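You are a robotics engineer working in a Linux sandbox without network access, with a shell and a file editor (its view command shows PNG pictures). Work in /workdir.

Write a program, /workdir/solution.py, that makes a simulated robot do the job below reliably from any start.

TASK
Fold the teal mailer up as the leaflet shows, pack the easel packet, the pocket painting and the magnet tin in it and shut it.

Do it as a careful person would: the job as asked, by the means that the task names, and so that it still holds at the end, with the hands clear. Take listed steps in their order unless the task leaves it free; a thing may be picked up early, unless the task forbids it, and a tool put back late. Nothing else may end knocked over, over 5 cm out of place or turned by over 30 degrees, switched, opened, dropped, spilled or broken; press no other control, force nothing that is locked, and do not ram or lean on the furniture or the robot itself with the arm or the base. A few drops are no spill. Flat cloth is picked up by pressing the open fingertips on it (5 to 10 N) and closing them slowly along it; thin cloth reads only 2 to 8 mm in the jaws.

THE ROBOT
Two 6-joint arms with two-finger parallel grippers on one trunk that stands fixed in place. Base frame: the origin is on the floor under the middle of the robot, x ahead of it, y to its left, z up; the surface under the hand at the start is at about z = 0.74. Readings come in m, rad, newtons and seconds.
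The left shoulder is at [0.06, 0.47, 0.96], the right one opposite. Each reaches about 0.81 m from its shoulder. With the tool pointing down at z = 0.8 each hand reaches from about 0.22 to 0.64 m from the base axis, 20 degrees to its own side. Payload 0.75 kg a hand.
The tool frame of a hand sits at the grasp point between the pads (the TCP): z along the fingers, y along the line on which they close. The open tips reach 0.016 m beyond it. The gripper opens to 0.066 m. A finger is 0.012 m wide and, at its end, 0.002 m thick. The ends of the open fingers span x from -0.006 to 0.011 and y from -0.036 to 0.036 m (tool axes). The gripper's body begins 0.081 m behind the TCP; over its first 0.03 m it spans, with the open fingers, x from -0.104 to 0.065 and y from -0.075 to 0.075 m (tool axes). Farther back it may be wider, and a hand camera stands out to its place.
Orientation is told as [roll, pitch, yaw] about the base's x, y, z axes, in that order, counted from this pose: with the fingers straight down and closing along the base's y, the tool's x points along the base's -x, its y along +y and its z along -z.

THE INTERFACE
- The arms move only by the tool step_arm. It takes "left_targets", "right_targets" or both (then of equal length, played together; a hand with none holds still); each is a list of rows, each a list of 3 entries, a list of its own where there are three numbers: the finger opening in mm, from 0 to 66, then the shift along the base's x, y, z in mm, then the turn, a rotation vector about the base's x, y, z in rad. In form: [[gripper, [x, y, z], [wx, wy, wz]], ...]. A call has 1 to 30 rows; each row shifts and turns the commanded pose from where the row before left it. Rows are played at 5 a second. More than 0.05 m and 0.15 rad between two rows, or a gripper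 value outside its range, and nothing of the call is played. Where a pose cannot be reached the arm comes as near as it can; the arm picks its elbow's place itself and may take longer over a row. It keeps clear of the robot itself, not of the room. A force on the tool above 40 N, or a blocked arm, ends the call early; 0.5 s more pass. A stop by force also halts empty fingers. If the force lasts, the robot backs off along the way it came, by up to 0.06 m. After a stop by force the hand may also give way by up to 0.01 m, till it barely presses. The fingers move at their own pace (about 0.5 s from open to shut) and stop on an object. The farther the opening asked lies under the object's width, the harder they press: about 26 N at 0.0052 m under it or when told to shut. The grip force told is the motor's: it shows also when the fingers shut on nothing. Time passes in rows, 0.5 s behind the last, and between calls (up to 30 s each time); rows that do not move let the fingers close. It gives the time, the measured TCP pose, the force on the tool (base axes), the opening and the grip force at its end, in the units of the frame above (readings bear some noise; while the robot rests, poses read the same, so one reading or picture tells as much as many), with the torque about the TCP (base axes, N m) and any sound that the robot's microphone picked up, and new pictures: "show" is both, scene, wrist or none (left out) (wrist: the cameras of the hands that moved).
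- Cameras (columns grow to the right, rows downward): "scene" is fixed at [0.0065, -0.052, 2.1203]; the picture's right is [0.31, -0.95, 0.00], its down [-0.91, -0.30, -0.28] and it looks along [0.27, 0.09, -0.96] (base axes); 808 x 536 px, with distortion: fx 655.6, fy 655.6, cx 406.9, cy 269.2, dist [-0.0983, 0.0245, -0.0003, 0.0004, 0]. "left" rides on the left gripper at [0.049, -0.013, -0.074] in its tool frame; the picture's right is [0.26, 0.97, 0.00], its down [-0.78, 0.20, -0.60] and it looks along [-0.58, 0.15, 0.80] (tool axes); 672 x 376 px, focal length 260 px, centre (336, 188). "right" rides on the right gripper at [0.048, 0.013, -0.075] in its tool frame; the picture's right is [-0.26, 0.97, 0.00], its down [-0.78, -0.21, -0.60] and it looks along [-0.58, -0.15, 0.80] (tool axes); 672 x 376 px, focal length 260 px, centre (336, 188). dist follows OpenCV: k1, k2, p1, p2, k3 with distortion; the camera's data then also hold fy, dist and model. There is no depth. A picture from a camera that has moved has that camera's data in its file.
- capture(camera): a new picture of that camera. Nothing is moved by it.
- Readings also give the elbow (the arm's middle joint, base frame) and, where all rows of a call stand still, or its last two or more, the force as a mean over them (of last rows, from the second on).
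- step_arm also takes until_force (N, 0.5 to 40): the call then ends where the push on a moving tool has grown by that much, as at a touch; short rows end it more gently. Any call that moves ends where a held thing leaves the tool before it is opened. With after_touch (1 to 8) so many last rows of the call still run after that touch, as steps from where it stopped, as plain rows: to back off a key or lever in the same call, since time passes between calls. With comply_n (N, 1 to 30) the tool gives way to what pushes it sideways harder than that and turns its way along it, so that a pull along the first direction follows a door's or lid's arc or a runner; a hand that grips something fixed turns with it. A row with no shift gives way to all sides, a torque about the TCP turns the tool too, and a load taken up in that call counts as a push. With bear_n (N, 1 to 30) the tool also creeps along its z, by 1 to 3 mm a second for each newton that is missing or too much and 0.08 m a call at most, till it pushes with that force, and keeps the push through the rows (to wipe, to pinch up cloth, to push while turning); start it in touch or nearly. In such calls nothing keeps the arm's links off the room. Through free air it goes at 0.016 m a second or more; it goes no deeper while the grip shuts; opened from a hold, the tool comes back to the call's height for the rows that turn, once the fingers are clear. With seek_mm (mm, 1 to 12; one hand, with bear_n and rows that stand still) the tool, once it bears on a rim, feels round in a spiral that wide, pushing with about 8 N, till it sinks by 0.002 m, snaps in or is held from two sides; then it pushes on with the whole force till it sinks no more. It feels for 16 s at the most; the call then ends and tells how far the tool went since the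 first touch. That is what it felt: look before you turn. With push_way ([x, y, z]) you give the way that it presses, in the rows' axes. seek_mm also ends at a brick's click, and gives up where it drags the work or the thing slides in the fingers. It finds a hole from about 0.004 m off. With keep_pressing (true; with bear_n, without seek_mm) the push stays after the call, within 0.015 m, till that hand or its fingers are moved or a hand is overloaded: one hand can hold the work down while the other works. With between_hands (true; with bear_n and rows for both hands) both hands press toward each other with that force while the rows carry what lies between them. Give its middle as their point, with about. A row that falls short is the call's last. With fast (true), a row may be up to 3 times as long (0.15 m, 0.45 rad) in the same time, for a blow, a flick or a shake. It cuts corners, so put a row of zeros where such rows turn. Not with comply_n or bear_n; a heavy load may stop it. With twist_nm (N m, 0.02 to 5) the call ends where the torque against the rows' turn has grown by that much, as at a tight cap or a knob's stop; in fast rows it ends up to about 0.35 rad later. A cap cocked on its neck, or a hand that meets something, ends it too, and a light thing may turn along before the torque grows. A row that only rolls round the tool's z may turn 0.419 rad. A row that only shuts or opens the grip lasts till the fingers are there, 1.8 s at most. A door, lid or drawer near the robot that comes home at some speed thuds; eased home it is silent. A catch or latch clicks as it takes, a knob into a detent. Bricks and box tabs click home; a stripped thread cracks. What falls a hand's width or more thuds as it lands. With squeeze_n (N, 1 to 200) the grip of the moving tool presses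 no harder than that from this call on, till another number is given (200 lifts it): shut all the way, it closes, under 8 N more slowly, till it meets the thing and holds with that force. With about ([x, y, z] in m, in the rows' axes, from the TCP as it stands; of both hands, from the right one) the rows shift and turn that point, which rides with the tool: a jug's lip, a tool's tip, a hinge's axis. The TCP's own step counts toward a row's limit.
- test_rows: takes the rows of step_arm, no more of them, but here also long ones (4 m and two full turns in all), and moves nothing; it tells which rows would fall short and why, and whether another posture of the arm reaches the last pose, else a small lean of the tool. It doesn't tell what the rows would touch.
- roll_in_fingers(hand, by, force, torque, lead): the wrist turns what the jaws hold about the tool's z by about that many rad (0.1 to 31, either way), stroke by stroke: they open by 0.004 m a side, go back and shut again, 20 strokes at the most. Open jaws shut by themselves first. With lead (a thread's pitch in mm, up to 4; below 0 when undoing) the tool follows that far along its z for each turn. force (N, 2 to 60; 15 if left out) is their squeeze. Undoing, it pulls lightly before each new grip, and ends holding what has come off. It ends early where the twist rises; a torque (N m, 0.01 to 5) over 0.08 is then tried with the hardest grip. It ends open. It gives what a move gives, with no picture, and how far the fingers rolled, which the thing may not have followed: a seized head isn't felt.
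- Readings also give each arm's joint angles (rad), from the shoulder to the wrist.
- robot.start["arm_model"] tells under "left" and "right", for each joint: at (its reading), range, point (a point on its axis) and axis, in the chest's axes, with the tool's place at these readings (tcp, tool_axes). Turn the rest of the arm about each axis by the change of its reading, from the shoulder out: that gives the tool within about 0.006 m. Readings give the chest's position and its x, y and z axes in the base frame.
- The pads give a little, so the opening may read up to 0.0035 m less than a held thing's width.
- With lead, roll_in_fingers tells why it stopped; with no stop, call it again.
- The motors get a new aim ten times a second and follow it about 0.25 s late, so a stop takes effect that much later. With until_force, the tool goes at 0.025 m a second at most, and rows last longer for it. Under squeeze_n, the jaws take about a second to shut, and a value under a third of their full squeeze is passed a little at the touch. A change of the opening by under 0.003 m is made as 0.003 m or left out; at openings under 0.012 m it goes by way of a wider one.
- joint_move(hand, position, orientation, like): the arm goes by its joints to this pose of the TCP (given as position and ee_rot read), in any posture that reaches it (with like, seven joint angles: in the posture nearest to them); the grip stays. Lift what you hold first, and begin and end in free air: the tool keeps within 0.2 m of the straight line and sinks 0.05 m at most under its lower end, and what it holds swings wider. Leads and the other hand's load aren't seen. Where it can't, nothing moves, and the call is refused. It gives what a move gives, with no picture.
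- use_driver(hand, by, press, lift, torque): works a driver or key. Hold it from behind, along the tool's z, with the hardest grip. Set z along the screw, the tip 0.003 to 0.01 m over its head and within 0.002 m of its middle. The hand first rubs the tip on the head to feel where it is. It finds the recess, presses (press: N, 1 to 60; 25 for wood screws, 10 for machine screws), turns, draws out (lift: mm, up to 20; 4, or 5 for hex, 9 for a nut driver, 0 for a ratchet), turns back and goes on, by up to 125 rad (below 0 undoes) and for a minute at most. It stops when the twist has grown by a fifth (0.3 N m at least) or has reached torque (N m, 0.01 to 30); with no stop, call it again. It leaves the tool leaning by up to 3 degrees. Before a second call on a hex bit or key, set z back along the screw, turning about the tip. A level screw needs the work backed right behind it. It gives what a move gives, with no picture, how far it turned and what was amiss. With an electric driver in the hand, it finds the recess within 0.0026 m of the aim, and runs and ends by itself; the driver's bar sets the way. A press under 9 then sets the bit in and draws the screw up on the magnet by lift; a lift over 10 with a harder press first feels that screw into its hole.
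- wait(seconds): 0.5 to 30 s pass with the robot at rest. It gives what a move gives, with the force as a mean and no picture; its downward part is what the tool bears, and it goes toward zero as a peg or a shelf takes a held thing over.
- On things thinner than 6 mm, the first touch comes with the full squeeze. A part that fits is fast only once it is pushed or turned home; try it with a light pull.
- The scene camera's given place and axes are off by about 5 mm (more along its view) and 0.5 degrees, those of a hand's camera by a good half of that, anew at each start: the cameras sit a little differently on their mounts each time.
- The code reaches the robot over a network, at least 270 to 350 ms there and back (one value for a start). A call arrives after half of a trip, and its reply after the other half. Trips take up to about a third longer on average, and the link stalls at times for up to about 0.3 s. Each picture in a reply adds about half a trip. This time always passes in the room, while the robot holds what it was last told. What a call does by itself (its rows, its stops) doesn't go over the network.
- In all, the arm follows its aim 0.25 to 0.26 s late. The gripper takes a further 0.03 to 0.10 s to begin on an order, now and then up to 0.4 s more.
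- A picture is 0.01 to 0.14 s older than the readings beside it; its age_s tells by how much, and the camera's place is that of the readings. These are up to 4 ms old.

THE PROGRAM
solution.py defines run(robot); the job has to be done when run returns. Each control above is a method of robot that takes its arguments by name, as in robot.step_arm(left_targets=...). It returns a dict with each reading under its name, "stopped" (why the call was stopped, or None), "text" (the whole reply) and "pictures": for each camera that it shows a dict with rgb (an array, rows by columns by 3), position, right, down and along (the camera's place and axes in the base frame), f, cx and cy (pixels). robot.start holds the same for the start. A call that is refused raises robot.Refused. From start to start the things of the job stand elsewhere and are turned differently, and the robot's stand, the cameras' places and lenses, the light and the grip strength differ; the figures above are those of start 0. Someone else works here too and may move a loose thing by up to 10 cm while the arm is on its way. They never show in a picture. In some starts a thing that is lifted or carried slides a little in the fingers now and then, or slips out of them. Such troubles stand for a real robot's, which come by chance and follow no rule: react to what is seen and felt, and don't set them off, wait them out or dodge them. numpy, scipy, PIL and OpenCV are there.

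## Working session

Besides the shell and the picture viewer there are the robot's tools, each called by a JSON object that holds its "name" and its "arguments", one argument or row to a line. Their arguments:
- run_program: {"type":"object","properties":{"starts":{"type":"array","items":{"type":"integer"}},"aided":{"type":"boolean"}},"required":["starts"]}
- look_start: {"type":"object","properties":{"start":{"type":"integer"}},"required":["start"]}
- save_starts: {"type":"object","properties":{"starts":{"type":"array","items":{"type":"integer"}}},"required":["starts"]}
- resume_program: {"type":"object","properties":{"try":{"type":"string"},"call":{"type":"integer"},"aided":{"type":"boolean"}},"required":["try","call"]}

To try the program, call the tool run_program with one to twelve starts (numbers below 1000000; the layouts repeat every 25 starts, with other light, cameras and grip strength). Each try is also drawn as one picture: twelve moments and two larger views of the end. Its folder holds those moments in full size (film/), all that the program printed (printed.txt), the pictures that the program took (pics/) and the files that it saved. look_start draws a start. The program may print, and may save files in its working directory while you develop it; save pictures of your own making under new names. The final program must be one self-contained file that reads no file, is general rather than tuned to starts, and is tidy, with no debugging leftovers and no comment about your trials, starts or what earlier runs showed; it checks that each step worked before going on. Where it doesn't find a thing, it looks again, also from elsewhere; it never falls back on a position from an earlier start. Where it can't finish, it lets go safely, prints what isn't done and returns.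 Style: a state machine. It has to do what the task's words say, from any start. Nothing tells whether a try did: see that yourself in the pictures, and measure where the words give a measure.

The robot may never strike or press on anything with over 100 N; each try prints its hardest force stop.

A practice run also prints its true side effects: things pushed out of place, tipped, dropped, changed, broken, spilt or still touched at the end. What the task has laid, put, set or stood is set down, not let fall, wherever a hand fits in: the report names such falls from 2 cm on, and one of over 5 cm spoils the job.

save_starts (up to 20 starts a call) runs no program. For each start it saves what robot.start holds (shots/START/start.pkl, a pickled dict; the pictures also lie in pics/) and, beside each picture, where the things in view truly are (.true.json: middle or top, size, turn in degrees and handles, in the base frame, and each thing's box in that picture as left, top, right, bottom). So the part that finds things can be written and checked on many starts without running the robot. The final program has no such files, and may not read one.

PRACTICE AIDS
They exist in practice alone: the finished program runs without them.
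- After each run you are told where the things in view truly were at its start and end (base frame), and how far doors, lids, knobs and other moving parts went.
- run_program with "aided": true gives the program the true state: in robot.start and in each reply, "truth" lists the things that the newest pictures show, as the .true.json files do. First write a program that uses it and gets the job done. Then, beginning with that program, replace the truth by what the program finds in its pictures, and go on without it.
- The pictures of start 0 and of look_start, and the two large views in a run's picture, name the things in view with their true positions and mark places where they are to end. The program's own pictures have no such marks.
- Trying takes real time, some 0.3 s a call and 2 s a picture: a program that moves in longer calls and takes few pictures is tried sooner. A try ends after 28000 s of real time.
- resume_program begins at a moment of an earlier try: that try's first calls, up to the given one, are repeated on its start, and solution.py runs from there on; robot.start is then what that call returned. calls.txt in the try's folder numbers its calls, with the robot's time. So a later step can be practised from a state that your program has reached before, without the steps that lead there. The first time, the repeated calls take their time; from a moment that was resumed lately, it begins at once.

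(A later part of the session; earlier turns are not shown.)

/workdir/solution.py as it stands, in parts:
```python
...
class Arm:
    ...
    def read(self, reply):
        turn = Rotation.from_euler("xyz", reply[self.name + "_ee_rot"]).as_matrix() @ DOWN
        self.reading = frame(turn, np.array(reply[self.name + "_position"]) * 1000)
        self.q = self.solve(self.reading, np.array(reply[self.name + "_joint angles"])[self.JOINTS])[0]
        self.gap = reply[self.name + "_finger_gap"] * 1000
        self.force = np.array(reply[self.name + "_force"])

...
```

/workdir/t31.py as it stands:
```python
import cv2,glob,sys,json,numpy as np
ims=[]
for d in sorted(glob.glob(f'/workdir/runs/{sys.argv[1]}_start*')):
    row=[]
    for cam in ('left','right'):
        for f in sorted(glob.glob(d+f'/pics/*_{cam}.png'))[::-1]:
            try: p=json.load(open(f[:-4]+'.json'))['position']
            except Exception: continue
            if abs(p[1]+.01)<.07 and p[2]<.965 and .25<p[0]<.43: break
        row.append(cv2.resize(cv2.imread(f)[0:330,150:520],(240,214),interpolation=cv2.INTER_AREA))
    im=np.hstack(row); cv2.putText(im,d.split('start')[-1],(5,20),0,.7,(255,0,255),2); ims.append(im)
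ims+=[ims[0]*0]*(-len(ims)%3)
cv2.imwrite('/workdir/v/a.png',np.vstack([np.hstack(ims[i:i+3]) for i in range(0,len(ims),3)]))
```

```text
truly, at the end (base frame, m): teal mailer middle [0.377, -0.014, 0.75], turned -83.0 degrees; teal mailer right wall top middle [0.387, -0.098, 0.82], turned to 87.5 degrees (shut 90.0, open 0.0); teal mailer left wall top middle [0.366, 0.071, 0.819], turned to 90.5 degrees (shut 90.0, open 0.0); teal mailer right outer wall middle [0.387, -0.101, 0.785], turned to 89.6 degrees (shut 90.0, open 0.0); teal mailer right lid wing middle [0.387, -0.088, 0.792], turned to 93.5 degrees (shut 90.0, open 0.0); teal mailer right inner wall middle [0.386, -0.094, 0.786], turned to 91.9 degrees (shut 90.0, open 0.0); teal mailer left outer wall middle [0.366, 0.074, 0.785], turned to 89.6 degrees (shut 90.0, open 0.0); teal mailer left lid wing middle [0.369, 0.062, 0.792], turned to 91.9 degrees (shut 90.0, open 0.0); teal mailer left inner wall middle [0.367, 0.067, 0.786], turned to 88.9 degrees (shut 90.0, open 0.0); teal mailer lid middle [0.377, -0.014, 0.817], turned to 91.5 degrees (shut 90.0, open 0.0); teal mailer front wall middle [0.323, -0.02, 0.785], turned to 89.3 degrees (shut 90.0, open 0.0); teal mailer tuck flap middle [0.326, -0.02, 0.784], turned to 88.1 degrees (shut 90.0, open 0.0); packing board middle [0.409, 0.116, 0.744], turned -89.0 degrees; teal mailer back wall middle [0.43, -0.007, 0.785], turned to 91.0 degrees (shut 90.0, open 0.0)
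truly, parts that move: teal mailer right outer wall turns from 90 (shut) to 0 (open) degrees: 0 at the start, 0 to 90.6 on the way, 89.6 at the end; teal mailer right wall top turns from 90 (shut) to 0 (open) degrees: -0 at the start, -0 to 99.1 on the way, 87.5 at the end; teal mailer right back ear turns from 90 (shut) to 0 (open) degrees: 0 at the start, 0 to 155.2 on the way, 89.5 at the end; teal mailer right inner wall turns from 90 (shut) to 0 (open) degrees: -0 at the start, -0 to 106.2 on the way, 91.9 at the end; teal mailer right front ear turns from 90 (shut) to 0 (open) degrees: -0 at the start, -24.2 to 165.7 on the way, 89.5 at the end; teal mailer back wall turns from 90 (shut) to 0 (open) degrees: -0 at the start, -0.2 to 91.1 on the way, 91 at the end; teal mailer left inner wall turns from 90 (shut) to 0 (open) degrees: -0 at the start, -0 to 104.9 on the way, 88.9 at the end; teal mailer front wall turns from 90 (shut) to 0 (open) degrees: 0 at the start, 0 to 145.3 on the way, 89.3 at the end
The mailer is folded, packed and shut.
```

```bash
cd /workdir; python t31.py 076; python - <<'EOF'
import cv2,glob,numpy as np
ims=[]
for d in sorted(glob.glob('/workdir/runs/076_start*')):
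    im=cv2.imread(sorted(glob.glob(d+'/pics/*_right.png'))[-1])[0:250,170:510].copy()
    cv2.putText(im,d.split('start')[-1],(5,20),0,.7,(255,0,255),2); ims.append(im)
cv2.imwrite('/workdir/v/b.png',np.vstack([np.hstack(ims[i:i+4]) for i in range(0,12,4)]))
EOF
```

```text
(no output)
```

View /workdir/v/a.png

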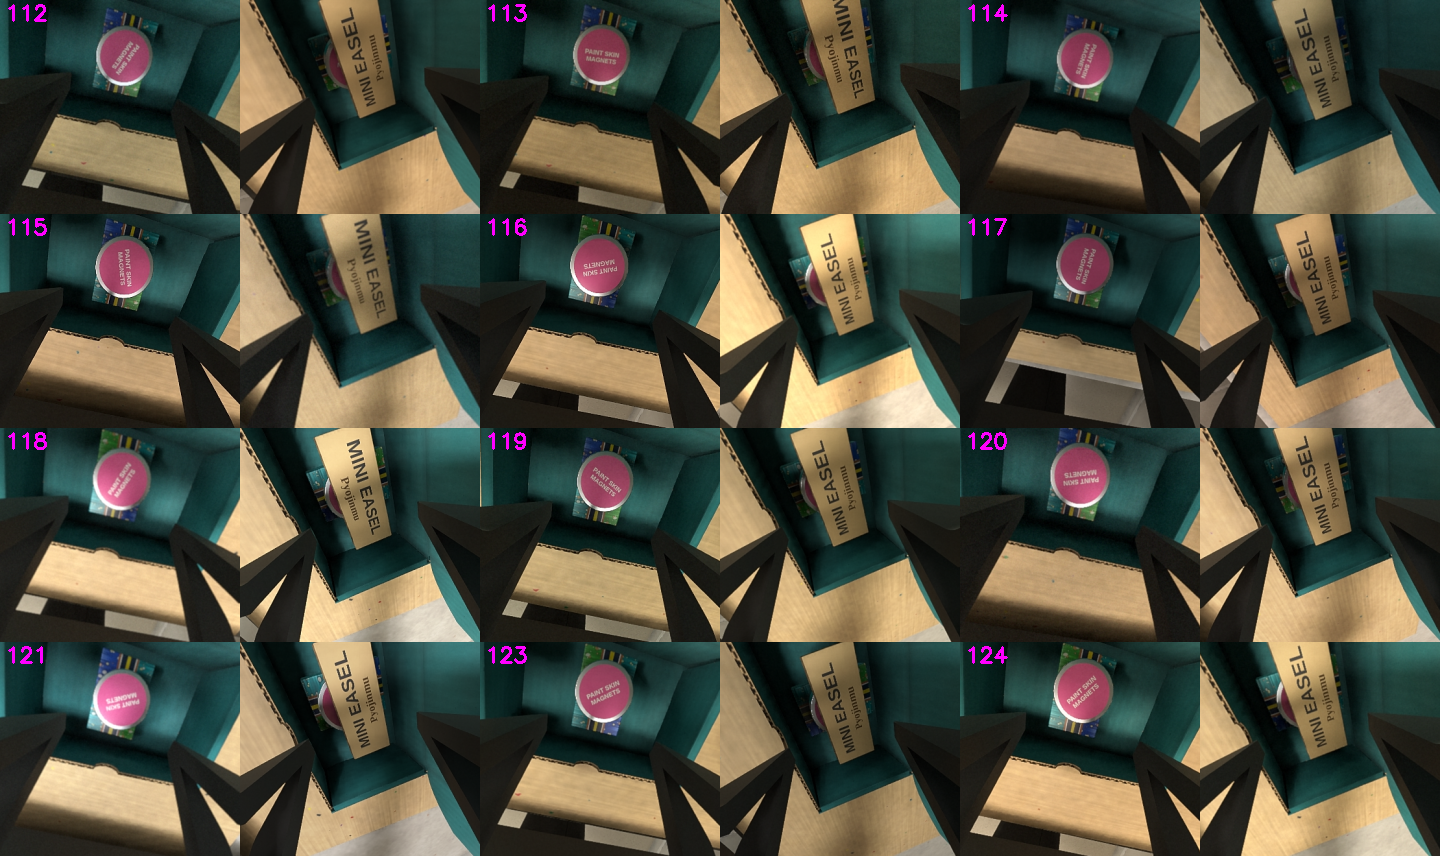

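View /workdir/v/b.png

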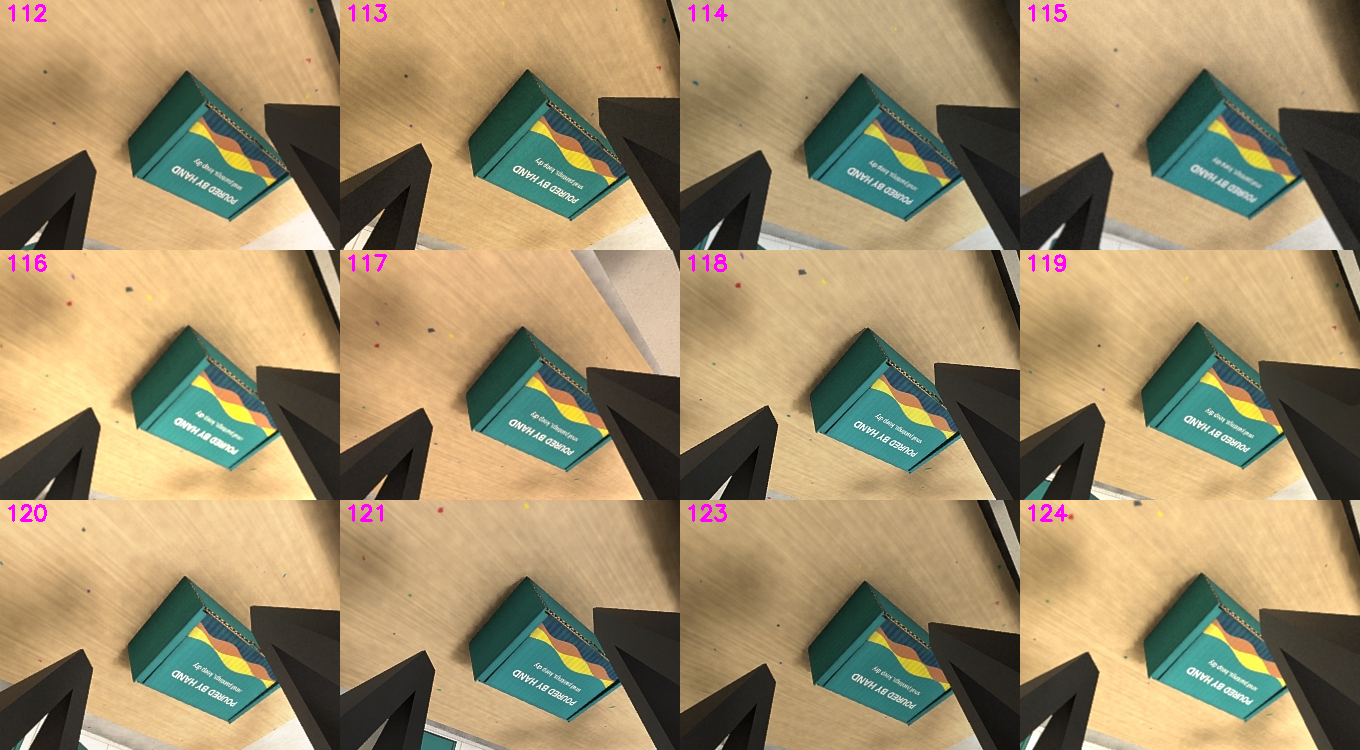

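```bash
cd /workdir && cmp solution.py /tmp/solution_075.py && echo same
```

```text
same
```

{"name": "run_program", "arguments": {
  "starts": [122]
}}

```text
start 122: the program ran to its end; ended at 1220 s after 456 calls; force stops 0; side effects: none; picture: runs/077_start122/film.png
truly, at the start (base frame, m): teal mailer middle [0.333, -0.018, 0.75], turned -90.0 degrees; easel packet middle [0.39, -0.38, 0.757], turned 93.0 degrees; teal mailer inside top [0.337, -0.018, 0.752], turned -90.0 degrees; pocket painting middle [0.419, 0.272, 0.757], turned -141.0 degrees; magnet tin middle [0.556, 0.252, 0.757], turned -159.0 degrees; teal mailer right outer wall middle [0.334, -0.141, 0.75], turned to 0.0 degrees (shut 90.0, open 0.0); teal mailer left wall top middle [0.332, 0.143, 0.75], turned to -0.0 degrees (shut 90.0, open 0.0); teal mailer left inner wall middle [0.331, 0.18, 0.75], turned to -0.0 degrees (shut 90.0, open 0.0); teal mailer right wall top middle [0.334, -0.179, 0.75], turned to -0.0 degrees (shut 90.0, open 0.0); teal mailer left outer wall middle [0.332, 0.105, 0.75], turned to 0.0 degrees (shut 90.0, open 0.0); teal mailer right inner wall middle [0.335, -0.216, 0.75], turned to -0.0 degrees (shut 90.0, open 0.0); teal mailer right back ear middle [0.421, -0.126, 0.75], turned to 0.0 degrees (shut 90.0, open 0.0); teal mailer left front ear middle [0.245, 0.09, 0.75], turned to -0.0 degrees (shut 90.0, open 0.0); teal mailer left back ear middle [0.419, 0.091, 0.75], turned to 0.0 degrees (shut 90.0, open 0.0); teal mailer front wall middle [0.245, -0.019, 0.75], turned to 0.0 degrees (shut 90.0, open 0.0); teal mailer back wall middle [0.422, -0.017, 0.75], turned to -0.0 degrees (shut 90.0, open 0.0)
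truly, at the end (base frame, m): teal mailer right wall top middle [0.376, -0.085, 0.82], turned to 85.5 degrees (shut 90.0, open 0.0); teal mailer left wall top middle [0.36, 0.085, 0.82], turned to 84.8 degrees (shut 90.0, open 0.0); teal mailer right outer wall middle [0.376, -0.088, 0.785], turned to 89.6 degrees (shut 90.0, open 0.0); teal mailer left outer wall middle [0.36, 0.088, 0.785], turned to 89.6 degrees (shut 90.0, open 0.0); teal mailer right lid wing middle [0.377, -0.075, 0.792], turned to 92.6 degrees (shut 90.0, open 0.0); teal mailer left lid wing middle [0.363, 0.076, 0.792], turned to 92.6 degrees (shut 90.0, open 0.0); teal mailer right inner wall middle [0.376, -0.081, 0.786], turned to 93.9 degrees (shut 90.0, open 0.0); teal mailer left inner wall middle [0.361, 0.081, 0.786], turned to 94.5 degrees (shut 90.0, open 0.0); teal mailer lid middle [0.369, 0.0, 0.817], turned to 91.5 degrees (shut 90.0, open 0.0); teal mailer front wall middle [0.314, -0.005, 0.785], turned to 89.3 degrees (shut 90.0, open 0.0); teal mailer tuck flap middle [0.317, -0.004, 0.784], turned to 88.1 degrees (shut 90.0, open 0.0); teal mailer back wall middle [0.421, 0.005, 0.785], turned to 91.0 degrees (shut 90.0, open 0.0); packing board middle [0.415, -0.018, 0.744], turned -90.0 degrees
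truly, parts that move: teal mailer right outer wall turns from 90 (shut) to 0 (open) degrees: 0 at the start, 0 to 90.5 on the way, 89.6 at the end; teal mailer left wall top turns from 90 (shut) to 0 (open) degrees: -0 at the start, -0 to 98.2 on the way, 84.8 at the end; teal mailer left inner wall turns from 90 (shut) to 0 (open) degrees: -0 at the start, -0 to 103.2 on the way, 94.5 at the end; teal mailer right wall top turns from 90 (shut) to 0 (open) degrees: -0 at the start, -0.2 to 98 on the way, 85.5 at the end; teal mailer left outer wall turns from 90 (shut) to 0 (open) degrees: 0 at the start, 0 to 90.4 on the way, 89.6 at the end; teal mailer right inner wall turns from 90 (shut) to 0 (open) degrees: -0 at the start, -0 to 103.7 on the way, 93.9 at the end; teal mailer right back ear turns from 90 (shut) to 0 (open) degrees: 0 at the start, 0 to 156.8 on the way, 89.5 at the end; teal mailer left front ear turns from 90 (shut) to 0 (open) degrees: -0 at the start, -22.5 to 164.9 on the way, 89.5 at the end
Trouble in the step 'make room for the work': the pocket painting has moved.
The mailer is folded, packed and shut.
```

```bash
cd /workdir; cmp solution.py runs/077_start122/solution.py && cmp solution.py runs/075_start100/solution.py && echo "same file"; cat runs/07[567]_start*/printed.txt | sed 's/Trouble in the step .*: //' | sort | uniq -c; echo tries with trouble: $(grep -l Trouble runs/07[567]_start*/printed.txt | wc -l), moved: $(grep -l "has moved" runs/07[567]_start*/printed.txt | wc -l), lift: $(grep -l "did not lift" runs/07[567]_start*/printed.txt | wc -l); python t31.py 077; python - <<'EOF'
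import cv2,glob,numpy as np
a=cv2.imread('/workdir/v/a.png')[:,:480]
b=cv2.imread(sorted(glob.glob('/workdir/runs/077_start122/film/*.png'))[-1])
b=cv2.resize(b,(int(214*b.shape[1]/b.shape[0]),214),interpolation=cv2.INTER_AREA)
cv2.imwrite('/workdir/v/b.png',np.hstack([a,b]))
EOF
```

```text
same file
     25 The mailer is folded, packed and shut.
      1 a side wall did not lift.
      2 the easel packet has moved.
      3 the front wall did not lift.
      5 the magnet tin has moved.
      3 the pocket painting has moved.
tries with trouble: 12, moved: 10, lift: 4
```

View /workdir/v/b.png

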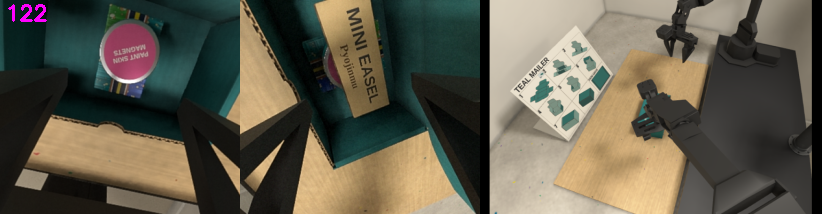

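```bash
cd /workdir && cmp solution.py /tmp/solution_075.py && echo identical && python3 -c "import ast;ast.parse(open('solution.py').read());print('parses')" && wc -l solution.py && grep -nE "^(import|from) " solution.py; grep -nE "open\(|truth|imwrite|\.save\(|pickle" solution.py | head
```

```text
identical
parses
1970 solution.py
7:import re
8:from collections import namedtuple
9:from contextlib import suppress
11:import cv2
12:import numpy as np
13:from scipy.optimize import least_squares, minimize
14:from scipy.spatial.transform import Rotation
```

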